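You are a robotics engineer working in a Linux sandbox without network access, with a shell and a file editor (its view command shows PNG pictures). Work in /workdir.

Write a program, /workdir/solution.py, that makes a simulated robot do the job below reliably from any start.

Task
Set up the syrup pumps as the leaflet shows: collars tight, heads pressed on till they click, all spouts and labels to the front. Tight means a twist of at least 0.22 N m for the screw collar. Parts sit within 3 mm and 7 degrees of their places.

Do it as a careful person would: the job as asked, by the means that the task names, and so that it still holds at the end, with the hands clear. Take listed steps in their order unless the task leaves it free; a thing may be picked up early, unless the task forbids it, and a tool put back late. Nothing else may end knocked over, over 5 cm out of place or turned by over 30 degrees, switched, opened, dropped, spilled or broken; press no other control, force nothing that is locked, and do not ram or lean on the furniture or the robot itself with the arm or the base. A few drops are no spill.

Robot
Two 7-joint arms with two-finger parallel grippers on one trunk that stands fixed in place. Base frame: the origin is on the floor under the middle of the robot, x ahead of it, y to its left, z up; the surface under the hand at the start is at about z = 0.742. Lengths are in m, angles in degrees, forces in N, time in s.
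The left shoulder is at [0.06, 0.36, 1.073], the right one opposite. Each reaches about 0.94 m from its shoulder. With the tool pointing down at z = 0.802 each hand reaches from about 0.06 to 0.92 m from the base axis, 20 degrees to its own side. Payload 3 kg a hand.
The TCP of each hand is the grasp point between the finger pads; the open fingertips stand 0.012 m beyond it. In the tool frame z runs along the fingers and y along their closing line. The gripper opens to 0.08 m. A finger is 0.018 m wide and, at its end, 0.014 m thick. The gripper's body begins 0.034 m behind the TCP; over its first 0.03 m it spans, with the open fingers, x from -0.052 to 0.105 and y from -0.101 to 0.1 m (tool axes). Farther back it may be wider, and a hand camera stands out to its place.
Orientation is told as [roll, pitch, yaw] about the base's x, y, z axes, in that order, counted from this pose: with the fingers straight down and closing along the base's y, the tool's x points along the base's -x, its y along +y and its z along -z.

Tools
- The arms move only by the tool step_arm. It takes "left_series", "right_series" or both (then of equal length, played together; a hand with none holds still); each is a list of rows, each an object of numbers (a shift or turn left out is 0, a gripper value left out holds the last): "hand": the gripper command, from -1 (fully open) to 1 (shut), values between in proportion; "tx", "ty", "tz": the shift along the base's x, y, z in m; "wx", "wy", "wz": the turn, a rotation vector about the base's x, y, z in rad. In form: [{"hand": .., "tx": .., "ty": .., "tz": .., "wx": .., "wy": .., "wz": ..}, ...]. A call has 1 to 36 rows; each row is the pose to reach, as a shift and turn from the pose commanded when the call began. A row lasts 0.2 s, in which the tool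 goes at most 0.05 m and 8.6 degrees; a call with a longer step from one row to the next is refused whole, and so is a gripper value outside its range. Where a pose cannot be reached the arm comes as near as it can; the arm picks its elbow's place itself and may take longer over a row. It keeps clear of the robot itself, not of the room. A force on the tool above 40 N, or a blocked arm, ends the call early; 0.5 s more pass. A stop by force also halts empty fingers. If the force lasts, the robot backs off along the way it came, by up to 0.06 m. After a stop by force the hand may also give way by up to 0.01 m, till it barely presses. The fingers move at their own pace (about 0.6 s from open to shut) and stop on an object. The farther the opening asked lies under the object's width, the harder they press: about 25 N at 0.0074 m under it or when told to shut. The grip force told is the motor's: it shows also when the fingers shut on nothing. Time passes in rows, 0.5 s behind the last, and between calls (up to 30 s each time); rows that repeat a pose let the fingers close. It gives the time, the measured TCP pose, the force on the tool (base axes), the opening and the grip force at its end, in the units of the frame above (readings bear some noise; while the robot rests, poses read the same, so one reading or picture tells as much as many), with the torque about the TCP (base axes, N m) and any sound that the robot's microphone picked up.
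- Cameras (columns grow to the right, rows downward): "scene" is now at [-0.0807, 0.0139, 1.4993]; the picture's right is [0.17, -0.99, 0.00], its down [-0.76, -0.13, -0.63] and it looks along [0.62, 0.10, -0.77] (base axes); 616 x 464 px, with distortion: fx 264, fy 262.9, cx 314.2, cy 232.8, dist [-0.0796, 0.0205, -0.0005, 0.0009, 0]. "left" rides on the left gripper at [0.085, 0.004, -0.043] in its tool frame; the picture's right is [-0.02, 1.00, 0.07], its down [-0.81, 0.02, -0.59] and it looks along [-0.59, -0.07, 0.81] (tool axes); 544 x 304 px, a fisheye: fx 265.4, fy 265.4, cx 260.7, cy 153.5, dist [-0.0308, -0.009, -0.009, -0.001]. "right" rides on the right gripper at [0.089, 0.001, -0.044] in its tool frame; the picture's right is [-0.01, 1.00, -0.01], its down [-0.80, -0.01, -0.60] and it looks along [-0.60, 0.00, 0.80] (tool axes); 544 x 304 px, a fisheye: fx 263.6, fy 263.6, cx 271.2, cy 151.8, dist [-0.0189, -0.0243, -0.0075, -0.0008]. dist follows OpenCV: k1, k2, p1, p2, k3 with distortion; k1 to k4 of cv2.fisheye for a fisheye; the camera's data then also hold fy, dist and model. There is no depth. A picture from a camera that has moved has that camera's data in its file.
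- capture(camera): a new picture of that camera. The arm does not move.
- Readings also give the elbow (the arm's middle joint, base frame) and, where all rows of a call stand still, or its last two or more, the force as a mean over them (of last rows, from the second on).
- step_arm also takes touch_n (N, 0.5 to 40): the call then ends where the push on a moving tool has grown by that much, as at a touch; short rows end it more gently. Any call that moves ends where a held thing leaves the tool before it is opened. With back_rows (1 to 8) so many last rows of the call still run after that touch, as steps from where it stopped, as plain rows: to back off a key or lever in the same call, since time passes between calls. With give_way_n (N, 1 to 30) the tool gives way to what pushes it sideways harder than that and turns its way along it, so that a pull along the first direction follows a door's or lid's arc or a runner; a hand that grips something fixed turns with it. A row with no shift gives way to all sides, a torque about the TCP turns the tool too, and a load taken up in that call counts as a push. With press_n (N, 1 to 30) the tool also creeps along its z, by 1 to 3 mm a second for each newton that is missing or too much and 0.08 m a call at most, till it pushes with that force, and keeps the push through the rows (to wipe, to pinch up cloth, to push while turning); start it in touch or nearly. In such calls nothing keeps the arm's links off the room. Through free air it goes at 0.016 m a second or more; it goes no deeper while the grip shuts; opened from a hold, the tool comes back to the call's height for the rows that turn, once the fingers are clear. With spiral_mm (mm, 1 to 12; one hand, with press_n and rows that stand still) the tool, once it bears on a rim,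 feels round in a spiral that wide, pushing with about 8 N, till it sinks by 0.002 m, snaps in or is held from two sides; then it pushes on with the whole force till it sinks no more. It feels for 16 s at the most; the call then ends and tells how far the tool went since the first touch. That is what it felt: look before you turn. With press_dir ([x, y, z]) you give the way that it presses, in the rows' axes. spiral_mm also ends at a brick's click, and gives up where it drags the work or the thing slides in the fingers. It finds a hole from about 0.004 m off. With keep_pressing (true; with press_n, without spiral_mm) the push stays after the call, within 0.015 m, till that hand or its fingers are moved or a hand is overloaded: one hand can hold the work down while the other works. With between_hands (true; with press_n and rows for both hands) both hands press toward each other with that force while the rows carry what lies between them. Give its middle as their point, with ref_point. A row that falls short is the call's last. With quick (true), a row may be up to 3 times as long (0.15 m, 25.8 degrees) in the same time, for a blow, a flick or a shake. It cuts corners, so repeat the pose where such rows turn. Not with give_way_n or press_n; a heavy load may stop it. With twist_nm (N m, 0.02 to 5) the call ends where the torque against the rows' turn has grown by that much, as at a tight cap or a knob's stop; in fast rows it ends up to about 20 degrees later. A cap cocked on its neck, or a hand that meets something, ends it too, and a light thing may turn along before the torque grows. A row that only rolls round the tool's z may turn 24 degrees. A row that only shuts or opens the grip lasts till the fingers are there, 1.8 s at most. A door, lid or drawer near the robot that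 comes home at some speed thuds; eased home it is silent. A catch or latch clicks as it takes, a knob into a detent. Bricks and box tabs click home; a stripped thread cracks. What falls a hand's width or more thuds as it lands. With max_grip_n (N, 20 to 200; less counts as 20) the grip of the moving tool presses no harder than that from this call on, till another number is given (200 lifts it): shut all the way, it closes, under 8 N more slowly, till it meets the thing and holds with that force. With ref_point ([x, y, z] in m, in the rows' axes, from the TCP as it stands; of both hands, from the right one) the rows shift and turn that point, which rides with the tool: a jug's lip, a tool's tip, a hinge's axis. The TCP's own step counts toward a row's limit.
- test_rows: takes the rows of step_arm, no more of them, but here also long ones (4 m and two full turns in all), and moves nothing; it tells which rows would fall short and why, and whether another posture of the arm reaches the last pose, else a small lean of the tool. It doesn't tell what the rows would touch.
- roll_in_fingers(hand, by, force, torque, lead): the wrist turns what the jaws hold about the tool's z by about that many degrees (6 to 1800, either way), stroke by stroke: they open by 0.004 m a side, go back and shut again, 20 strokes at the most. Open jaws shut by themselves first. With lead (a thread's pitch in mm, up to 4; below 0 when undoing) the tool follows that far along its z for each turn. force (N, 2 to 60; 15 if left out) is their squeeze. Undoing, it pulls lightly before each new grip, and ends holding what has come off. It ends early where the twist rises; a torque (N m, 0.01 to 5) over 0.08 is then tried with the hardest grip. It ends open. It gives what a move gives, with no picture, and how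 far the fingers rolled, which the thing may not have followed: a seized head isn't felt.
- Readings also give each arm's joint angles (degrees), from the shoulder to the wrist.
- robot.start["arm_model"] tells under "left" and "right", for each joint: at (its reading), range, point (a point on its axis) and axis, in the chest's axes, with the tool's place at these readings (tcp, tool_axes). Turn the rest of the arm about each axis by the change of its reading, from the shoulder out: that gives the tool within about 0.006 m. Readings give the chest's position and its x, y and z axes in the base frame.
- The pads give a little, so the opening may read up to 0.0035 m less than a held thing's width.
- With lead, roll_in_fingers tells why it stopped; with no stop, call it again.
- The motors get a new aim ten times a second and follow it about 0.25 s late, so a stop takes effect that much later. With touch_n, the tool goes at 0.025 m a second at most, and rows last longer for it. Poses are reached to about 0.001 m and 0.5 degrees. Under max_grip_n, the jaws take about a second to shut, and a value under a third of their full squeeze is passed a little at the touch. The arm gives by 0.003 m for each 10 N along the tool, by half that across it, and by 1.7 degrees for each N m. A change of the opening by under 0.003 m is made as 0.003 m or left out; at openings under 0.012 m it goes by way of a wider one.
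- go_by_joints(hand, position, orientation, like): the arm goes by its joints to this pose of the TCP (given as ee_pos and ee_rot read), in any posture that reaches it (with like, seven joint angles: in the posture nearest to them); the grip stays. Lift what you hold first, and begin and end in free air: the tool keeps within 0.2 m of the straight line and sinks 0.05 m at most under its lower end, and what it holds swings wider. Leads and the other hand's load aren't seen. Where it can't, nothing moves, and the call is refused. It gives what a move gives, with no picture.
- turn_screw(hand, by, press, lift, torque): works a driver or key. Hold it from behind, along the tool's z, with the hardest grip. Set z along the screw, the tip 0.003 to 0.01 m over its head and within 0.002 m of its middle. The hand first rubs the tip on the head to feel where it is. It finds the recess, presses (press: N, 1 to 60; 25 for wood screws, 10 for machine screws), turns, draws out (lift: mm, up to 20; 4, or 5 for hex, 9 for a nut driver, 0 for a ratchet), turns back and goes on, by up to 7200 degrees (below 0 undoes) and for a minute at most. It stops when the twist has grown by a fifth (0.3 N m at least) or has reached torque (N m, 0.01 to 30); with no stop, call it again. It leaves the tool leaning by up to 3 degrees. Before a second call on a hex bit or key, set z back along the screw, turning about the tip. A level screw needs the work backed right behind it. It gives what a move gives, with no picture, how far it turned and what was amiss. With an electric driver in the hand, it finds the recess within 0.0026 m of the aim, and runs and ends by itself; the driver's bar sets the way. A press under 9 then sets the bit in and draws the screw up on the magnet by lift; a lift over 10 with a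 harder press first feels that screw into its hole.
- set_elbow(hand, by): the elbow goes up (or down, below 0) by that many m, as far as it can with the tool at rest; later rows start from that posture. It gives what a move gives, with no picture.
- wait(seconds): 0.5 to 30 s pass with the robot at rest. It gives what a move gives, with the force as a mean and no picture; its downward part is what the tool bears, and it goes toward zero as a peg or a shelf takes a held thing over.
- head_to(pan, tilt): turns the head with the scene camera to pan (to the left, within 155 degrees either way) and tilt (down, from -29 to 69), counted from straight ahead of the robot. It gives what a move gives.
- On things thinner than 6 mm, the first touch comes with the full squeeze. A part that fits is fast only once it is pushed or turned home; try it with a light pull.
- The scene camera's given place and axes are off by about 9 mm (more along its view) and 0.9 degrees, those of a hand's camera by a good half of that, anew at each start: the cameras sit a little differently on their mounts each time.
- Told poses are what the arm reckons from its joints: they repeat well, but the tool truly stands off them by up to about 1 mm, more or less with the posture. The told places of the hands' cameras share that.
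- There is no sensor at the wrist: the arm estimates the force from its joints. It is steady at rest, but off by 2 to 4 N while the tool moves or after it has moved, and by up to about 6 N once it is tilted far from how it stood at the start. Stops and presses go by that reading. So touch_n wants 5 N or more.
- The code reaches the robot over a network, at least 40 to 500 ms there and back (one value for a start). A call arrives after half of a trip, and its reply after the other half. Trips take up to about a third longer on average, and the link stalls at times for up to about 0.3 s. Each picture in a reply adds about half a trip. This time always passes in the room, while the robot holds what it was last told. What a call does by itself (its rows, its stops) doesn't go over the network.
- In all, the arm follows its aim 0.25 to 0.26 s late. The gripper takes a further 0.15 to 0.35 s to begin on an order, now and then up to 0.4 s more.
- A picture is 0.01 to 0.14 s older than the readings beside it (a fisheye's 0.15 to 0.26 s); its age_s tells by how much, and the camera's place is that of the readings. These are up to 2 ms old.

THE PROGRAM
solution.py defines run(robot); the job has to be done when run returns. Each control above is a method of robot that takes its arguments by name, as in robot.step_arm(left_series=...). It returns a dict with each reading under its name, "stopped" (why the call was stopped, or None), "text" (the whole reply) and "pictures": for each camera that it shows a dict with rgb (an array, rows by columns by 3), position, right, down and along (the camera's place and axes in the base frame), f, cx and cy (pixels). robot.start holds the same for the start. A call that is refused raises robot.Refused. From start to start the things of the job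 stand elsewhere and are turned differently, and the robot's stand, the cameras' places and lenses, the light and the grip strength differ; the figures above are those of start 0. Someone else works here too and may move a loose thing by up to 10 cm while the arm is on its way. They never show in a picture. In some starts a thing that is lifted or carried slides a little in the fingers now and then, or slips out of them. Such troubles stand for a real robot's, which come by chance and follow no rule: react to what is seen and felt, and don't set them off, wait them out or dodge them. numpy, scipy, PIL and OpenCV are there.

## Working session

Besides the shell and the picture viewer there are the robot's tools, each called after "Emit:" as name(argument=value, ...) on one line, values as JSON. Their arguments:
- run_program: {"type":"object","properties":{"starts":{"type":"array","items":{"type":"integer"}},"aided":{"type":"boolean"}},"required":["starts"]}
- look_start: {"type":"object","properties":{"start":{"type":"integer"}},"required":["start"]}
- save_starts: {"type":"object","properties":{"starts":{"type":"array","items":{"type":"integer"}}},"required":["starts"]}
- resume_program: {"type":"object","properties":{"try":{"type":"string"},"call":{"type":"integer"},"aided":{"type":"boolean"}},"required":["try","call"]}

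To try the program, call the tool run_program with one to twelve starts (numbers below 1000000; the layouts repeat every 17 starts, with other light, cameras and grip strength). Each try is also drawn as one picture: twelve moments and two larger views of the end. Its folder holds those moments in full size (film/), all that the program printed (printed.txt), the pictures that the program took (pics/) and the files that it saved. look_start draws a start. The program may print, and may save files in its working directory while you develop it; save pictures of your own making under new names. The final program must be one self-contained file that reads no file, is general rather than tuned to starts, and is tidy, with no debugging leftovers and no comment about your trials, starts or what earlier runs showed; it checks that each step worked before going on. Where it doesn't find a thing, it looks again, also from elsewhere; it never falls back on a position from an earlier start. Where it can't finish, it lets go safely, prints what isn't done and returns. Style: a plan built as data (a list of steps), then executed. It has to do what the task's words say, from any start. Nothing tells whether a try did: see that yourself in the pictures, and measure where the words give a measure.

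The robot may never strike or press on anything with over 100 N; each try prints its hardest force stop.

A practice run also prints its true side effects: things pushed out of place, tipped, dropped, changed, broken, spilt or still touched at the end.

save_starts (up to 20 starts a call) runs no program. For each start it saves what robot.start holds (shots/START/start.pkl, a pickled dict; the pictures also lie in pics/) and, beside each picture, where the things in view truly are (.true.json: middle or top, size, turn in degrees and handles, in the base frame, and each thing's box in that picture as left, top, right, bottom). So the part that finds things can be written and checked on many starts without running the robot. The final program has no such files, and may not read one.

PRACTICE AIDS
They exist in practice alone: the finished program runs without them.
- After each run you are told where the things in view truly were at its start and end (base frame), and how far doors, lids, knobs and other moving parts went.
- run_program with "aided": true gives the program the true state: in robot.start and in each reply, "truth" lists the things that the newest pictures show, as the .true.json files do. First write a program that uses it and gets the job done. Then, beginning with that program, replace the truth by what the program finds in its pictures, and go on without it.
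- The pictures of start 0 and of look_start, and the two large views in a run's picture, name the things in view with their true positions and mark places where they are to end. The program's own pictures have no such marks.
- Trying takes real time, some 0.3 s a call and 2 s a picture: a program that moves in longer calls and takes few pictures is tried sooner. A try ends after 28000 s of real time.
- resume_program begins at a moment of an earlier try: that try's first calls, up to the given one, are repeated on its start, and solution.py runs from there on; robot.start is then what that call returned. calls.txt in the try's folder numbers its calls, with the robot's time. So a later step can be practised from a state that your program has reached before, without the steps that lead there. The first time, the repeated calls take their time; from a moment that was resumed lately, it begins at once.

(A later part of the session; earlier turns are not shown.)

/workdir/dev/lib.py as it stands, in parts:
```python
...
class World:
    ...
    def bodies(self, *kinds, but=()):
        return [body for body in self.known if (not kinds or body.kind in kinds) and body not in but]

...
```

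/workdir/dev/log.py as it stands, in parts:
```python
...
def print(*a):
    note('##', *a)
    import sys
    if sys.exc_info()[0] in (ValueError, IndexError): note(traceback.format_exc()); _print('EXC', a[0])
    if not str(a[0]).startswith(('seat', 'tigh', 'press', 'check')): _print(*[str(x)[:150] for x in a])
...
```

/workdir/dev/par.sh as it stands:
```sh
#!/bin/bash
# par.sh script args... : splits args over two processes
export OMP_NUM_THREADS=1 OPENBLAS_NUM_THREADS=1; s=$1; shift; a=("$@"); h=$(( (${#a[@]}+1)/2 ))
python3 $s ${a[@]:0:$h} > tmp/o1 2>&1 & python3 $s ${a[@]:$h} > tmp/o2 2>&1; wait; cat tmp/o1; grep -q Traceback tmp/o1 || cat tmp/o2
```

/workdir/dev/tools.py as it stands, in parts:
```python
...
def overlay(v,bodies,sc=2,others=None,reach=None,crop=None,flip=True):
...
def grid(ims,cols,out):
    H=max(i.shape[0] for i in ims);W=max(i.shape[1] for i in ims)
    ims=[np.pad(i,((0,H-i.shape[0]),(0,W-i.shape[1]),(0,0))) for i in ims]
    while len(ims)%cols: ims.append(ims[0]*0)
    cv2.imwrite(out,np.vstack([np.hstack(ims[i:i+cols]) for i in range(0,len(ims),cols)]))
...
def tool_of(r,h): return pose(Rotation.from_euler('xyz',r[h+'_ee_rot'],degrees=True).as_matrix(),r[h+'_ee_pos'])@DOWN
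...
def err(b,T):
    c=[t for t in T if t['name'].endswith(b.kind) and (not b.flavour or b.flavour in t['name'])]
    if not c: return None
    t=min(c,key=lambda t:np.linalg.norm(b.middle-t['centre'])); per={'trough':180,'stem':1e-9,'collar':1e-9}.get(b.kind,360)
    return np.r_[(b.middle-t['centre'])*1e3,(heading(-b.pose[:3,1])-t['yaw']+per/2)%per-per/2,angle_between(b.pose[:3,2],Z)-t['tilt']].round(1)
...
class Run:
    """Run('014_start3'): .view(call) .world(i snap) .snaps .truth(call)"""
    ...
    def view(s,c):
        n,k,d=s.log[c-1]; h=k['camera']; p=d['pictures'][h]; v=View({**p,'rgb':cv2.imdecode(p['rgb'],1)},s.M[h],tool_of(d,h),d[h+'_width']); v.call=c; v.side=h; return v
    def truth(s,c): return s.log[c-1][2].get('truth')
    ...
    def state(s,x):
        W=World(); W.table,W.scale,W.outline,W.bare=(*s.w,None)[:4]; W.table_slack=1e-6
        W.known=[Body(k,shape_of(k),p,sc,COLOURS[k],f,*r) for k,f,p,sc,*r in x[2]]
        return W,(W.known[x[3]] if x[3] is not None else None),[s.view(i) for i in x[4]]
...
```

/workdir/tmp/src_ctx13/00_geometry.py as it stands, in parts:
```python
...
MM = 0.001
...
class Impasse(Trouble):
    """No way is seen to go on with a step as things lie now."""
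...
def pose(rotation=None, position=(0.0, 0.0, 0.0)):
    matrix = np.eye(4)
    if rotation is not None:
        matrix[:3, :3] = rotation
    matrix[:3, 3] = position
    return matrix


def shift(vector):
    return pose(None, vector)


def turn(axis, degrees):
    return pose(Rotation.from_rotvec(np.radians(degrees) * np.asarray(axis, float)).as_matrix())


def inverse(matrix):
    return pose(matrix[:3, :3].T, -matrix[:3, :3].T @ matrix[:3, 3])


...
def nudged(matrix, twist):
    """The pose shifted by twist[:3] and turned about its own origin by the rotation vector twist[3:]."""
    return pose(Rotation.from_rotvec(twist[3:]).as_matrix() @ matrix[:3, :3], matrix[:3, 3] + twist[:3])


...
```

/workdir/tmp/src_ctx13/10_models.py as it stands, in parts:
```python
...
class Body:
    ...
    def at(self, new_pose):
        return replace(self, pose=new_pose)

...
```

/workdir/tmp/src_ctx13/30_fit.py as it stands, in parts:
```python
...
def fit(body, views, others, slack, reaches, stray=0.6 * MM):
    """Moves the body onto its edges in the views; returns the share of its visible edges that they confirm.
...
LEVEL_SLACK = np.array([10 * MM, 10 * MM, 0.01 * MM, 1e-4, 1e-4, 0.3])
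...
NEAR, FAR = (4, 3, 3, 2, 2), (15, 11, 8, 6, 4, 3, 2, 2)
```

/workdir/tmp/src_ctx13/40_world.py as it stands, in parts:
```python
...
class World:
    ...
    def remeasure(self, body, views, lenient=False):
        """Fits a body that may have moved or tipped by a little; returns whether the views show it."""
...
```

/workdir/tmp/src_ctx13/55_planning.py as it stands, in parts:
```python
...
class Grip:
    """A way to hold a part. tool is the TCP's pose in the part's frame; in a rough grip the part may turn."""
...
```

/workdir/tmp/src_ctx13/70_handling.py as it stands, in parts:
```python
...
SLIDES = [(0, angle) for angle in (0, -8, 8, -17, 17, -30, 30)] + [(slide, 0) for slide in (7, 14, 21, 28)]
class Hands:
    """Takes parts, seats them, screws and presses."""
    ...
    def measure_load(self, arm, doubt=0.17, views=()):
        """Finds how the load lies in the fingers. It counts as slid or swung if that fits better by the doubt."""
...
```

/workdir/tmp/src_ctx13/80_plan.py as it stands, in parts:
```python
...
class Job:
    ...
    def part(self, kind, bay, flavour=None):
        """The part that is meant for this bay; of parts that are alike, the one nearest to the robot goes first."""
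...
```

```bash
cd /workdir && cat src/00_geometry.py | sed -n 1,213p; dev/L 047_start128 800 1040 200 | head -60
```

```text
"""Sets up the syrup station: trough, name plates, bottles, pump stems, screw collars and pump heads.

Every part has a small solid model. The models are found in the pictures by colour and fitted to the edges;
the same fit calibrates the hand cameras. Grasps are chosen against these models, and each part is looked at
before it is taken, in the fingers, and after it is let go.

Poses are 4 x 4 matrices in the base frame. Lengths are in m, but models are drawn in mm. Angles are in degrees.
"""
import itertools
import warnings
from contextlib import contextmanager, suppress
from dataclasses import dataclass, field, replace
from functools import cached_property, lru_cache

import cv2
import numpy as np
from scipy import ndimage
from scipy.spatial import ConvexHull, KDTree
from scipy.spatial.transform import Rotation

MM = 0.001
X, Y, Z = np.eye(3)
SIDES = ("left", "right")


class Trouble(Exception):
    """A move or a check did not go as planned; the step looks again and retries."""


class Refusal(Trouble):
    """The robot refused a call, and nothing moved."""


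class Impasse(Trouble):
    """No way is seen to go on with a step as things lie now."""


# ---------------------------------------------------------------------------------------------- geometry

def pose(rotation=None, position=(0.0, 0.0, 0.0)):
    matrix = np.eye(4)
    if rotation is not None:
        matrix[:3, :3] = rotation
    matrix[:3, 3] = position
    return matrix


def shift(vector):
    return pose(None, vector)


def turn(axis, degrees):
    return pose(Rotation.from_rotvec(np.radians(degrees) * np.asarray(axis, float)).as_matrix())


def inverse(matrix):
    return pose(matrix[:3, :3].T, -matrix[:3, :3].T @ matrix[:3, 3])


def apply(matrix, points):
    return np.asarray(points) @ matrix[:3, :3].T + matrix[:3, 3]


def unit(vectors):
    return vectors / np.maximum(np.linalg.norm(vectors, axis=-1, keepdims=True), 1e-12)


def nudged(matrix, twist):
    """The pose shifted by twist[:3] and turned about its own origin by the rotation vector twist[3:]."""
    return pose(Rotation.from_rotvec(twist[3:]).as_matrix() @ matrix[:3, :3], matrix[:3, 3] + twist[:3])


def twist_between(first, second):
    """The twist that nudges the first pose onto the second."""
    return np.r_[second[:3, 3] - first[:3, 3], Rotation.from_matrix(second[:3, :3] @ first[:3, :3].T).as_rotvec()]


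def gap_between(first, second):
    """Distance and angle between two poses."""
    twist = twist_between(first, second)
    return np.linalg.norm(twist[:3]), np.degrees(np.linalg.norm(twist[3:]))


def angle_between(first, second):
    return float(np.degrees(np.arccos(np.clip(unit(first) @ unit(second), -1.0, 1.0))))


def swing(first, second):
    """The shortest turn that takes one direction to another."""
    axis = np.cross(first, second)
    if np.linalg.norm(axis) < 1e-9:
        axis = np.cross(first, np.eye(3)[np.argmin(np.abs(first))])
    return turn(unit(axis), angle_between(first, second))


def roll_pitch_yaw(matrix):
    with warnings.catch_warnings():
        warnings.simplefilter("ignore")
        return Rotation.from_matrix(matrix[:3, :3]).as_euler("xyz", degrees=True)


def heading(vector):
    return float(np.degrees(np.arctan2(vector[1], vector[0])))


class Shape:
    """A union of convex pieces, with points along its edges and points on its surface."""

    def __init__(self, pieces, spacing=3.0):
        pieces = [np.asarray(piece, float) * MM for piece in pieces]
        hulls = [ConvexHull(piece) for piece in pieces]
        faces = [np.unique(hull.equations.round(7) + 0.0, axis=0) for hull in hulls]
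        self.pieces, self.corners = pieces, np.vstack(pieces)
        self.low, self.high = self.corners.min(0), self.corners.max(0)
        self.middle = (self.low + self.high) / 2
        self.radius = np.linalg.norm(self.corners - self.middle, axis=1).max()
        self.centre = np.average([piece.mean(0) for piece in pieces], 0, [hull.volume for hull in hulls])
        self.planes = np.vstack(faces).astype(np.float32)
        self.starts = np.cumsum([0] + [len(planes) for planes in faces[:-1]])
        edges = np.vstack([self._edge_samples(hull, spacing * MM) for hull in hulls])
        edges = edges[self.distance(edges[:, 0] + 0.2 * MM * unit(edges[:, 2] + edges[:, 3])) > 0]
        self.edge_points, self.edge_directions, self.edge_normals = edges[:, 0], edges[:, 1], edges[:, 2:]
        skin = np.vstack([self._face_samples(*both, max(spacing, 3.0) * MM) for both in zip(pieces, faces)])
        skin = skin[self.distance(skin[:, 0] + 0.2 * MM * skin[:, 1]) > 0]
        self.skin, self.skin_normals = skin[:, 0], skin[:, 1]
        cloud = np.vstack([self.edge_points, self.skin])
        self.cloud = cloud[np.unique(np.round(cloud / (spacing * MM)), axis=0, return_index=True)[1]]

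    @staticmethod
    def _edge_samples(hull, spacing):
        """Rows of point, direction and the normals of the two faces that meet there."""
        edges = {}
        for face, (corners, neighbours) in enumerate(zip(hull.simplices, hull.neighbors)):
            for opposite, other in enumerate(neighbours):
                normals = hull.equations[[face, other], :3]
                if normals[0] @ normals[1] < 0.9999:
                    edges[tuple(sorted(np.delete(corners, opposite)))] = normals
        rows = []
        for ends, normals in sorted(edges.items()):
            start, end = hull.points[list(ends)]
            count = max(1, int(np.linalg.norm(end - start) / spacing + 0.37))
            direction = unit(end - start)
            rows += [[start + (end - start) * (i + 0.5) / count, direction, *normals] for i in range(count)]
        return np.array(rows)

    @staticmethod
    def _face_samples(corners, planes, spacing):
        """Rows of point and normal."""
        rows = []
        for plane in planes:
            own = corners[np.abs(corners @ plane[:3] + plane[3]) < 1e-6]
            middle = own.mean(0)
            axes = np.linalg.svd(own - middle)[2][:2]
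            counts = (np.abs((own - middle) @ axes.T).max(0) / spacing).astype(int)
            grid = np.stack(np.meshgrid(*[np.arange(-n, n + 1) for n in counts]), -1).reshape(-1, 2)
            points = middle + spacing * grid @ axes
            points = points[(points @ planes[:, :3].T + planes[:, 3]).max(1) < 1e-6]
            rows.append(np.stack([points, np.broadcast_to(plane[:3], points.shape)], 1))
        return np.vstack(rows)

    @cached_property
    def resting_faces(self):
        """The planes on which the shape can lie, as rows of normal and offset from its centre."""
        faces = ConvexHull(self.corners - self.centre).equations
        under_centre = -faces[:, :3] * faces[:, 3:]
        return faces[(under_centre @ faces[:, :3].T + faces[:, 3]).max(1) < 0.02 * MM]

    def distance(self, points):
        """A lower bound on the distance of each point from the shape, negative inside."""
        heights = self.planes[:, :3] @ points.T.astype(np.float32) + self.planes[:, 3:]
        return np.min([piece.max(0) for piece in np.split(heights, self.starts[1:])], axis=0)

    def entry(self, eye, points, margin=0.0):
        """Where each ray from the eye enters the shape, as a share of the way to its point (inf: nowhere)."""
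        room = (margin - self.planes[:, :3] @ eye - self.planes[:, 3]).astype(np.float32)[:, None]
        speed = self.planes[:, :3] @ (points - eye).T.astype(np.float32)
        share = room / np.where(np.abs(speed) < 1e-9, np.float32(1e-9), speed)
        enters = np.split(np.where(speed <= -1e-9, share, np.float32(0)), self.starts[1:])
        leaves = np.split(np.where(speed > -1e-9, share, np.float32(np.inf)), self.starts[1:])
        enter, leave = np.array([e.max(0) for e in enters]), np.array([e.min(0) for e in leaves])
        return np.where(enter < leave, enter, np.inf).min(0)


def box(x, y, z):
    """Corners of a box; each argument is a half width or a (low, high) pair."""
    return np.array(list(itertools.product(*[(-v, v) if np.isscalar(v) else v for v in (x, y, z)])), float)


def lathe(*rings, sides=24):
    """A solid of revolution about z from (radius, height) pairs."""
    angles = np.arange(sides) * 2 * np.pi / sides
    return np.array([[r * np.cos(a), r * np.sin(a), z] for r, z in rings for a in angles])


def rounded_square(*rings):
    """A solid from level squares with round corners, given as (half width, corner radius, height)."""
    arc = np.radians([0, 30, 60, 90])
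    return np.array([[sx * (half - r + r * np.cos(a)), sy * (half - r + r * np.sin(a)), z]
                     for half, r, z in rings for sx in (-1, 1) for sy in (-1, 1) for a in arc])


def rod(start, end, radius):
    along = np.subtract(end, start, dtype=float)
    return apply(shift(start) @ swing(Z, along), lathe((radius, 0), (radius, np.linalg.norm(along)), sides=12))


def walls(x, y, half_x, half_y, thickness, heights):
    """Four walls round a rectangle with these outer half widths."""
    long = [box((s * half_x, s * (half_x - thickness)), half_y, heights) for s in (-1, 1)]
    short = [box(half_x, (s * half_y, s * (half_y - thickness)), heights) for s in (-1, 1)]
    return [wall + (x, y, 0) for wall in long + short]


[801] confirm True 0.72 0.72 0.77 moved 0.3 0.1 err 0.4 -0.0 0.0 yaw -1 tilt 16/16
[801] legs [('left', 32, 1, 'lean', 0, [0.551, 0.075, 0.89])] True from [0.565 0.327 0.753]
[805] confirm True 0.58 0.6 0.67 moved 0.1 0.2 err 0.4 -0.1 0.0 yaw -1 tilt 16/16
[810] measure_load 0.78 0.79 0.34 max 0.79 moved 0.8 1.3 err -0.3 -0.3 -0.1 yaw 1 tilt 1/2
[813] step_arm left [0.5515 0.0744 0.9202] F [0.6, -2.2, -1.6] stopped in row 10 touch
[813] lowered [ 0.4 -0.4 6.6]
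[814] step_arm left [0.5528 0.0737 0.9134] F [-5.1, 2.7, 30.1] heard: snap
[817] STEP seat head (bay 3) t 1851 cpu 158
[824] confirm True 0.81 0.81 0.83 moved 0.5 0.2 err 0.4 -0.2 0.3 yaw -0 tilt 0/0
[824] legs [('left', 32, 0, 'lean', 0, [0.566, -0.005, 0.89])] True from [0.597 0.396 0.759]
[828] confirm True 0.54 0.54 0.55 moved 0.2 0.1 err 0.3 -0.5 0.3 yaw -0 tilt 0/0
[833] measure_load 0.41 0.47 0.4 max 0.47 moved 0.3 1.0 err 0.0 1.8 0.7 yaw -5 tilt 0/1
[836] step_arm left [ 0.5666 -0.0051 0.9215] F [0.2, -2.1, -1.4] stopped in row 10 touch
[836] lowered [ 0.2 -0.1 6.4]
[837] step_arm left [ 0.5672 -0.0053 0.9144] F [-4.7, 4.5, 29.9] heard: snap
[841] STEP press head (bay 1) t 1899 cpu 160
[848] step_arm right [0.5332 0.1548 0.9273] F [-2.6, -0.1, 1.2] stopped in row 10 touch
[853] step_arm right [0.5326 0.1555 0.9272] F [-2.1, 1.0, 0.5] stopped in row 10 touch
[854] sounded 169.1 over stem foot
[854] STEP press head (bay 2) t 1924 cpu 160
[856] step_arm right [0.551 0.075 0.9271] F [-1.6, 1.2, 0.9] stopped in row 10 touch
[860] step_arm right [0.5505 0.0748 0.9272] F [-2.4, -1.2, 1.3] stopped in row 9 touch
[861] sounded 169.1 over stem foot
[861] STEP press head (bay 3) t 1937 cpu 160
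[868] step_arm left [ 0.5665 -0.005 0.9277] F [1.2, -1.3, 1.2] stopped in row 10 touch
[872] step_arm left [ 0.5655 -0.0051 0.928 ] F [0.3, -1.8, 1.1] stopped in row 9 touch
[873] sounded 169.9 over stem foot
[873] STEP check trough (bay 2) t 1960 cpu 161
[887] remeasure True 0.36 0.4 moved 0.4 0.0 err 0.1 -1.0 -0.5 yaw 0 tilt 0/0
[887] STEP check maple plate (bay 1) t 1985 cpu 162
[901] remeasure True 0.65 0.66 moved 0.6 0.0 err 0.1 -0.0 -0.7 yaw 0 tilt 0/0
[901] find_print 0.89 0.5 0.3 0.3 moved 0.0 0.0 err 0.1 -0.0 -0.7 yaw 0 tilt 0/0
[901] STEP check berry plate (bay 2) t 2010 cpu 163
[911] remeasure True 0.58 0.56 moved 1.0 0.3 err 0.6 0.4 -0.7 yaw 0 tilt 0/0
[911] find_print 0.83 0.5 0.3 0.3 moved 0.0 0.0 err 0.6 0.4 -0.7 yaw 0 tilt 0/0
[911] STEP check honey plate (bay 3) t 2031 cpu 165
[923] remeasure True 0.53 0.52 moved 0.7 0.2 err -0.0 -0.3 -0.7 yaw 1 tilt 0/0
[923] find_print 0.86 0.5 0.3 0.3 moved 0.0 0.0 err -0.0 -0.3 -0.7 yaw 1 tilt 0/0
[923] STEP check maple bottle (bay 1) t 2060 cpu 166
[936] remeasure True 0.36 0.4 moved 0.6 2.5 err 0.3 0.6 -0.4 yaw 0 tilt 0/0
[936] find_print 0.91 0.5 0.12 0.25 moved 0.0 0.0 err 0.3 0.6 -0.4 yaw 0 tilt 0/0
[936] STEP check berry bottle (bay 2) t 2083 cpu 168
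[948] remeasure True 0.39 0.44 moved 1.4 1.6 err 0.2 0.5 -0.4 yaw 1 tilt 0/0
[948] find_print 0.95 0.5 0.12 0.5 moved 0.0 0.0 err 0.2 0.5 -0.4 yaw 1 tilt 0/0
[948] STEP check honey bottle (bay 3) t 2106 cpu 169
[965] remeasure True 0.45 0.46 moved 0.5 0.7 err 0.3 -0.2 -0.4 yaw -1 tilt 0/0
[965] find_print 0.91 0.04 0.04 0.5 moved 0.0 0.0 err 0.3 -0.2 -0.4 yaw -1 tilt 0/0
[965] STEP check head (bay 1) t 2136 cpu 171
[974] remeasure True 0.63 0.63 moved 0.3 0.2 err 0.0 0.6 0.1 yaw 0 tilt 0/0
[974] STEP check head (bay 2) t 2154 cpu 173
[982] remeasure True 0.62 0.62 moved 1.0 0.6 err -0.1 -0.4 0.1 yaw -0 tilt 0/0
[982] STEP check head (bay 3) t 2171 cpu 174
[990] remeasure True 0.34 0.61 moved 0.4 1.6 err -0.7 1.6 0.1 yaw -3 tilt 0/0
[994] ## All steps are done.
[994] END cpu 176
```

```bash
cd /workdir && dev/e <<'E'
sub('40','''        level = fit(body, views, others, LEVEL_SLACK, FAR[1:])
        tipped = body.at(body.pose)
''','''        merits = {trial: fit(trial, views, others, LEVEL_SLACK, FAR[1:]) for trial in [body, *spout_turns(body)]}
        body.pose, level = max(merits, key=merits.get).pose, max(merits.values())
        tipped = body.at(body.pose)
''')
sub('40','''def seems_gone(body, views, others, lenient):''','''def spout_turns(body):
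    """An upright head turned a little each way: its thin spout may else be fitted to the wrong edges."""
    upright_head = body.kind == "head" and body.pose[2, 2] > 0.99
    return [body.at(nudged(body.pose, np.r_[0, 0, 0, angle * Z])) for angle in (-0.12, 0.12) if upright_head]


def seems_gone(body, views, others, lenient):''')
sub('70','''        for slide, angle in SLIDES:
            slid = part.at(shift(slide * MM * downward) @ tool @ turn(Y, angle) @ inverse(tool) @ part.pose)
''','''        slides = [shift(slide * MM * downward) @ tool @ turn(Y, angle) @ inverse(tool) for slide, angle in SLIDES]
        for slid in [part.at(slide @ part.pose) for slide in slides] + spout_turns(part):
''')
sub('55','''        if not legs:
            raise Impasse(f"the fingers can't get at the {part.kind}")''','''        if not legs:
            part.lost = True
            raise Impasse(f"the fingers can't get at the {part.kind}")''')
E
cat dev/log.py | head -120; ls tmp/*.py | tr '\n' ' '
```

```text
# ---- development logging
import re, pickle, time, traceback
np.set_printoptions(suppress=True, precision=4, linewidth=200)
LOG = []; TRUTH = {}; _out = open('log.txt', 'w'); _print = print; SNAPS = []
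def note(*a): _print(f'[{len(LOG)}]', *a, file=_out, flush=True)
def print(*a):
    note('##', *a)
    import sys
    if sys.exc_info()[0] in (ValueError, IndexError): note(traceback.format_exc()); _print('EXC', a[0])
    if not str(a[0]).startswith(('seat', 'tigh', 'press', 'check')): _print(*[str(x)[:150] for x in a])
def _err(b):
    c = [t for t in TRUTH.get('t') or [] if t['name'].endswith(b.kind) and (not b.flavour or b.flavour in t['name'])]
    if not c: return ''
    t = min(c, key=lambda t: np.linalg.norm(b.middle - t['centre'])); per = {'trough': 180, 'stem': 1e-9, 'collar': 1e-9}.get(b.kind, 360)
    return 'err %.1f %.1f %.1f yaw %.0f tilt %.0f/%.0f' % (*(b.middle - t['centre']) * 1e3, (heading(-b.pose[:3, 1]) - t['yaw'] + per / 2) % per - per / 2, angle_between(b.pose[:3, 2], Z), t['tilt'])
def _wrap(owner, name, after=None, before=None):
    old = globals()[name] if owner is None else getattr(owner, name)
    def new(*a, **k):
        if before: before(*a, **k)
        r = old(*a, **k)
        if after: after(r, *a, **k)
        return r
    globals().__setitem__(name, new) if owner is None else setattr(owner, name, new)
def _called(r, s, name, **k):
    d = dict(r)
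    if d.get('pictures'): d['pictures'] = {c: {**p, 'rgb': cv2.imencode('.png', np.asarray(p['rgb'], np.uint8))[1]} for c, p in d['pictures'].items()}
    d.pop('arm_model', None); d['text'] = '\n'.join(l for l in d['text'].split('\n') if 'hardest press' not in l and not l.startswith(('left', 'right', 'chest', 'head pan', 't:', 'truth', 'stops so far', 'the hardest', 'hardest')))
    LOG.append((name, k, d))
    if name == 'capture': TRUTH['t'] = r.get('truth')
    h = k.get('hand') or ('left' if 'left_series' in k else 'right')
    if d['text'].strip() and name not in ('capture', 'wait'): note('   ', name, h, np.array(r[h + '_ee_pos']), 'F', r[h + '_wrist_force'], re.sub(r' \(.*asked; the commanded.*got', ' touch', d['text']).replace('\n', ' | ')[:110])
_wrap(Link, 'call', _called)
_wrap(Arm, 'picture', lambda v, a: setattr(v, 'call', len(LOG)))
M = []; _wrap(None, 'fit', lambda r, *a, **k: M.append(round(r, 2)))
def _snap(tag, w, part, views): SNAPS.append((len(LOG), tag, [(b.kind, b.flavour, b.pose, b.scale, b.steady, b.fast, b.lost, b.tint) for b in w.known], w.known.index(part) if part in w.known else None, [v.call for v in views], {k: w.known.index(b) for j in JOBS for k, b in j.chosen.items()}, len(STEPS) - 1))
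def _soft(owner, name, text, views):
    old = getattr(owner, name)
    def new(s, *a, **k):
        part = a[0].load if isinstance(a[0], Arm) else a[0]; p0 = part.pose; _snap(name, getattr(s, 'world', s), part, views(*a)); M.clear(); r = None
        try:
            r = old(s, *a, **k); return r
        finally: note('  ', name, r if r is not None else '', text(part), 'moved %.1f %.1f' % (gap_between(p0, part.pose)[0] * 1e3, gap_between(p0, part.pose)[1]), _err(part))
    setattr(owner, name, new)
_m = lambda p: ' '.join(map(str, M[:3])) + (f' max {max(M)}' if len(M) > 3 else '')
_wrap(None, 'print_score', lambda r, *a: M.append(round(r, 2))); _wrap(None, 'seems_gone', lambda r, b, *a, **k: r and note('   seems gone', b.kind))
_soft(World, 'confirm', _m, lambda b, v: v); _soft(World, 'remeasure', _m, lambda b, v: v); _soft(Hands, 'measure_load', _m, lambda a, *d, **k: [type('V', (), {'call': len(LOG) + 1})]); _soft(Rig, 'find_print', lambda p: ' '.join(map(str, M[-4:])), lambda b, v: v)
_soft(Rig, 'search_for', lambda p: '', lambda b, v, r: v); _wrap(Rig, 'search_for', lambda r, s, p, *a: note('   ->', p.middle.round(3)))
_wrap(Planner, 'legs', lambda r, s, p, *a, **k: note('   legs', [(l.arm.side, round(l.grip.width * 1e3), round(l.grip.cost, 1), 'rough' if l.grip.rough else 'lean', round(angle_between((l.place @ l.grip.tool)[:3, 2], -Z)), l.place[:3, 3].round(3).tolist()) for l in r[0]], r[1], 'from', p.middle.round(3)))
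JOBS = []; STEPS = []; _wrap(Job, '__init__', lambda r, s, rig: JOBS.append(s))
class Budget(BaseException): pass
LIMIT = [450, 2400]; BEGAN = [0]
def _step(s, step): STEPS.append(step); BEGAN[0] = len(LOG); _snap('step', s.world, None, []); note('STEP', step, 't', round(s.rig.link.readings['t']), 'cpu', round(time.process_time()))
_wrap(Job, 'carry_out', before=_step); _wrap(Job, 'recover', lambda r, s, step: (_snap('recovered', s.world, None, []), note('   recovered')))
_carry = Job.carry_out; SPENT = []
def _budgeted(s, step):
    if step in SPENT: return False
    try: return _carry(s, step)
    except Budget: SPENT.append(step); print('BUDGET', step); s.recover(step); return False
Job.carry_out = _budgeted
_wrap(Hands, 'lower', lambda r, s, a, g: note('   lowered', ((a.load.pose - g)[:3, 3] * 1e3).round(1)))
TQ = []; _wrap(Arm, 'roll', lambda r, a, *n: TQ.append(f'{np.mean(r):.2f}'))
_sound = Hands.sound
def _sounded(a, d):
    r = _sound(a, d); c = min(RIGS[0].world.bodies('stem'), key=lambda b: np.linalg.norm(b.middle - a.pose[:3, 3])); note('   sounded %.1f over the stem foot' % ((r - c.pose[2, 3]) * 1e3 / c.scale)); return r
Hands.sound = staticmethod(_sounded)
_wind = Hands.wind_up
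def _wound(a): TQ.clear(); r = _wind(a); note('   wind_up %.2f:' % r, *TQ); return r
Hands.wind_up = staticmethod(_wound)
_call = Link.call
def _refusable(s, name, **k):
    if LIMIT and len(LOG) > LIMIT[1]: LIMIT.clear(); raise RuntimeError('dev budget')
    if LIMIT and len(LOG) - BEGAN[0] > LIMIT[0] and STEPS: BEGAN[0] = len(LOG); raise Budget()
    try: return _call(s, name, **k)
    except Refusal as e: REFUSED.append(len(LOG)); note('   REFUSED', k.get('hand'), np.round(k.get('position', 0), 2), str(e)[:90]); raise
Link.call = _refusable; REFUSED = []
_wrap(Rig, 'find_rack', lambda r, *a: note('rack merit', M[-1])); _wrap(World, 'find_rack', lambda r, *a: note('rack merits', sorted(M[-21:])[::-1][:6]))
RIGS = []; _wrap(Rig, '__init__', lambda r, s, robot: RIGS.append(s))
def _surveyed(r, s, *a):
    w = s.world; T = {}
    for n, k, d in LOG:
        for t in d.get('truth') or []: T[t['name'], tuple(np.round(t['centre'], 2))] = t
    TRUTH['t'] = list(T.values()); note('table', round(w.table, 4), [t['foot_top_z'][0] for t in T.values() if 'bottle' in t['name']][:1], 'scale', round(w.scale, 3)); _snap('survey', w, None, [])
    for b in w.known: note('  ', b.flavour or '', b.kind, b.middle.round(3), _err(b))
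_wrap(Rig, 'survey', _surveyed)
_run = run
def run(robot):
    try: _run(robot)
    except Exception: print(traceback.format_exc()[-140:]); note(traceback.format_exc())
    finally:
        r = RIGS[0]; note('END cpu', round(time.process_time()))
        pickle.dump({'start': dict(robot.start), 'log': LOG, 'snaps': SNAPS, 'world': (r.world.table, r.world.scale, r.world.outline, r.world.bare), 'homes': [a.home for a in r.arms], 'refused': REFUSED, 'mounts': {a.side: (a.mount.error, a.mount.table_tint) for a in r.arms}}, open('log.pkl', 'wb'))
tmp/c.py tmp/cb.py tmp/cl.py tmp/col.py tmp/d136.py tmp/fall.py tmp/hp.py tmp/k.py tmp/leafset.py tmp/lf.py tmp/mkcal.py tmp/o1.py tmp/ov.py tmp/ov2.py tmp/rackfit.py tmp/show.py tmp/sl.py tmp/t.py tmp/t2.py tmp/tc.py tmp/tcol.py tmp/tf.py tmp/th.py tmp/th2.py tmp/tl.py tmp/tleaf.py tmp/tm.py tmp/tp.py tmp/tp2.py tmp/tpr.py tmp/tr.py tmp/tr2.py tmp/trm.py tmp/ts.py tmp/ts2.py tmp/tsv.py tmp/tt.py tmp/wu.py tmp/x.py 
```

```bash
cd /workdir && cat > tmp/thy.py <<'E'
import sys,re; sys.path.insert(0,'/workdir/dev')
from tools import *
for name in sys.argv[1:]:
    r=Run(name); out=[]; old={}
    for l in open(f'runs/{name}/log.txt'):
        m=re.match(r'\[(\d+)\] +(measure_load|remeasure).* yaw (-?\d+)',l)
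        if m: old[int(m[1]),m[2]]=int(m[3])
    for s in r.snaps:
        if s[1] not in('measure_load','remeasure') or s[3] is None or s[2][s[3]][0]!='head': continue
        try: W,p,V=r.state(s)
        except Exception as e: continue
        T=[t for v in V for t in r.truth(v.call) or []]
        if s[1]=='remeasure':
            if not W.remeasure(p,V): continue
            c=s[0]
        else:
            v=V[0]; c=v.call; d=r.log[c-1][2]; tool=tool_of(d,v.side)
            if d[v.side+'_width']<.02: continue
            class A: load=p; pose=tool; grip=Grip(inverse(p.pose)@tool,.033); has_closed_in=False; opening=.03; picture=staticmethod(lambda:v)
            H=Hands.__new__(Hands); H.world=W; H.measure_load(A)
        e=err(p,T)
        if e is not None and (abs(e[3])>1.9 or abs(old.get((c,s[1]),0))>2): out.append(f'{s[1][:2]}{c}:{old.get((c,s[1]))}->{e[3]}')
    print(name,*out,flush=True); Run.view.cache_clear()
E
time dev/par.sh tmp/thy.py $(ls runs | grep -E '^04[367]_start')
```

```text
043_start102
043_start103
043_start104 me963:-6->-0.3
043_start105
043_start106
043_start107 me863:-1->-4.3
043_start108 me926:-7->-6.5
043_start109
043_start110
043_start111
043_start112
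043_start113
046_start114
046_start115
046_start116
046_start117
046_start118
046_start119
046_start120 me873:-2->-2.0 me926:7->6.8
046_start121
046_start122 me803:6->0.3
046_start123
046_start124
046_start125
047_start126
047_start127
047_start128 me833:-5->-4.6 re990:-3->0.3
047_start129 me835:-4->0.3 me858:-4->0.3 me881:3->3.1
047_start130
047_start131
047_start132
047_start133 me674:4->0.7 me727:5->5.0
047_start134
047_start135
047_start136
047_start137
real	0m57.658s
user	1m46.183s
sys	0m1.488s
```

```bash
cd /workdir && dev/p <<'E'
import lib
M=[]; f0=lib.fit
def f(b,*a,**k):
    r=f0(b,*a,**k); M.append((round(r,2),float(err(b,T)[3]))); return r
lib.fit=f
ims=[]
for name,c in (('043_start107',863),('043_start108',926),('046_start120',926),('047_start128',833),('047_start133',727),('047_start129',881)):
    r=Run(name); W,p,V=r.at(c,'measure_load'); v=V[0]; T=r.truth(v.call); d=r.log[c-1][2]; tool=tool_of(d,v.side); e0=err(p,T)
    class A: load=p; pose=tool; grip=Grip(inverse(p.pose)@tool,.033); has_closed_in=False; opening=.03; picture=staticmethod(lambda:v)
    H=Hands.__new__(Hands); H.world=W; M.clear(); H.measure_load(A); print(name,c,e0,err(p,T),M[:2],M[-2:])
    ims.append(overlay(v,[p],3,W.bodies(but=[p])+[v.fingers],crop=(480,400)))
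grid(ims,3,'tmp/a.png')
E
```

```text
043_start107 863 [ 0.6 -0.7 -0.6  1.  -0.9] [ 1.2  2.  -0.9 -4.3 -0.3] [(np.float64(0.42), 0.9), (np.float64(0.61), -0.8)] [(np.float64(0.65), -4.3), (np.float64(0.45), 10.1)]
043_start108 926 [ 1.2  3.4  1.2 -6.4 -0.9] [ 1.5  3.4  1.3 -6.5 -0.9] [(np.float64(0.35), -6.5), (np.float64(0.48), -1.3)] [(np.float64(0.49), -1.6), (np.float64(0.46), 0.1)]
046_start120 926 [ 1.1 -2.6  0.3  4.6  0.1] [ 2.1 -3.6 -2.7  6.8  0.3] [(np.float64(0.24), 6.0), (np.float64(0.48), 6.8)] [(np.float64(0.46), 0.3), (np.float64(0.43), 8.6)]
047_start128 833 [-0.3  2.2  0.8 -5.6 -0.8] [ 0.   1.8  0.7 -4.6 -0.6] [(np.float64(0.41), -4.6), (np.float64(0.47), -0.6)] [(np.float64(0.38), -7.2), (np.float64(0.45), -0.3)]
047_start133 727 [ 0.2  0.6  3.2 14.1 -0.3] [-0.6  0.5  0.7  5.  -0.6] [(np.float64(0.29), 15.7), (np.float64(0.83), 5.0)] [(np.float64(0.04), 7.2), (np.float64(0.06), 14.2)]
047_start129 881 [ 0.5 -0.4  0.5  0.5  0.1] [ 0.5 -1.7  0.4  3.1  0.2] [(np.float64(0.3), 3.1), (np.float64(0.36), 5.6)] [(np.float64(0.33), -7.1), (np.float64(0.3), 11.6)]
```

View /workdir/tmp/a.png

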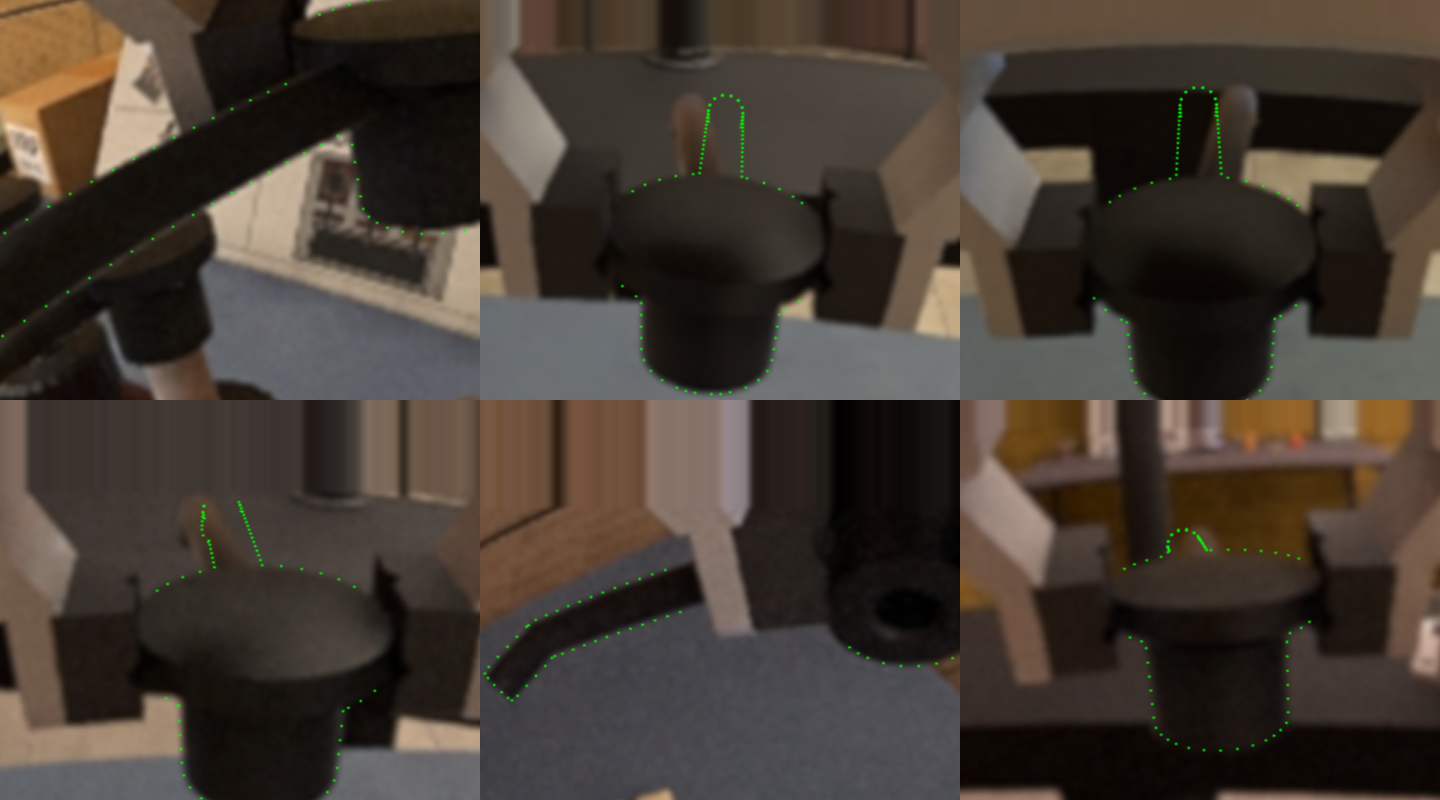

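```bash
cd /workdir && time dev/par.sh tmp/tsv.py $(ls runs | grep -E '^04[67]_start') | cut -c1-200
```

```text
Still running in the background as job /tmp/bash_jobs.1000/b6d7ac41d6b9 (pid 18786).
```

```bash
cat /tmp/bash_jobs.1000/b6d7ac41d6b9/stdout /tmp/bash_jobs.1000/b6d7ac41d6b9/stderr
```

```text
046_start114 bot25 sta44 hol44 boa26 tro37 pla41 ste17 col65 hea59 []
046_start115 bot27 sta58 hol47 boa54 tro39 pla24 ste33 col58 hea45 ['head [-1.  0. -3.  0. -5.]']
046_start116 bot26 sta58 hol32 boa25 tro50 pla28 ste26 col73 hea63 []
046_start117 bot14 sta56 hol23 boa27 tro42 pla31 ste28 col69 hea19 ['head [ -23.  -39.    1. -110.    0.]']
046_start118 bot26 sta57 hol40 boa26 tro45 pla34 ste32 col77 hea50 []
046_start119 bot29 sta48 hol32 boa55 tro31 pla29 ste26 col69 hea59 []
046_start120 bot20 sta44 hol28 boa37 tro39 pla32 ste30 col64 hea43 []
046_start121 bot39 sta52 hol50 boa27 tro33 pla39 ste41 col70 hea65 []
046_start122 bot31 sta52 hol53 boa26 tro38 pla37 ste32 col66 hea60 []
046_start123 bot20 sta60 hol48 boa38 tro36 pla39 ste38 col66 hea52 []
046_start124 bot30 sta60 hol47 boa19 tro36 pla36 ste28 col60 hea48 []
046_start125 bot26 sta54 hol51 boa49 tro38 pla33 ste24 col64 hea51 []
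047_start126 bot25 sta51 hol38 boa29 tro34 pla25 ste32 col64 hea43 ['plate [  3.  -0.  -1. 178.   0.]']
047_start127 bot26 sta57 hol29 boa47 tro37 pla34 ste25 col64 hea60 []
047_start128 bot26 sta39 hol42 boa40 tro37 pla32 ste36 col59 hea60 []
047_start129 bot24 sta53 hol54 boa35 tro37 pla36 ste32 col69 hea48 []
047_start130 bot22 sta59 hol37 boa44 tro36 pla40 ste31 col66 hea57 []
047_start131 bot33 sta44 hol47 boa30 tro38 pla42 ste24 col68 hea63 []
047_start132 bot26 sta56 hol43 boa55 tro37 pla27 ste27 col57 hea48 ['plate [   0.   -2.   -5. -179.    3.]', 'head [ 0.  0. -3.  0. -5.]']
047_start133 bot32 sta46 hol52 boa25 tro39 pla35 ste34 col61 hea55 []
047_start134 bot29 sta52 hol42 boa22 tro37 pla28 ste29 col56 hea56 []
047_start135 bot28 sta58 hol37 boa30 tro42 pla31 ste30 col74 hea53 []
047_start136 bot27 sta55 hol34 boa46 tro36 pla13 ste34 col68 hea61 ['plate [123.   9. -22.  -3.  90.]']
047_start137 bot26 sta53 hol39 boa52 tro44 pla41 ste38 col66 hea59 []

real	9m45.179s
user	19m5.096s
sys	0m11.004s
```

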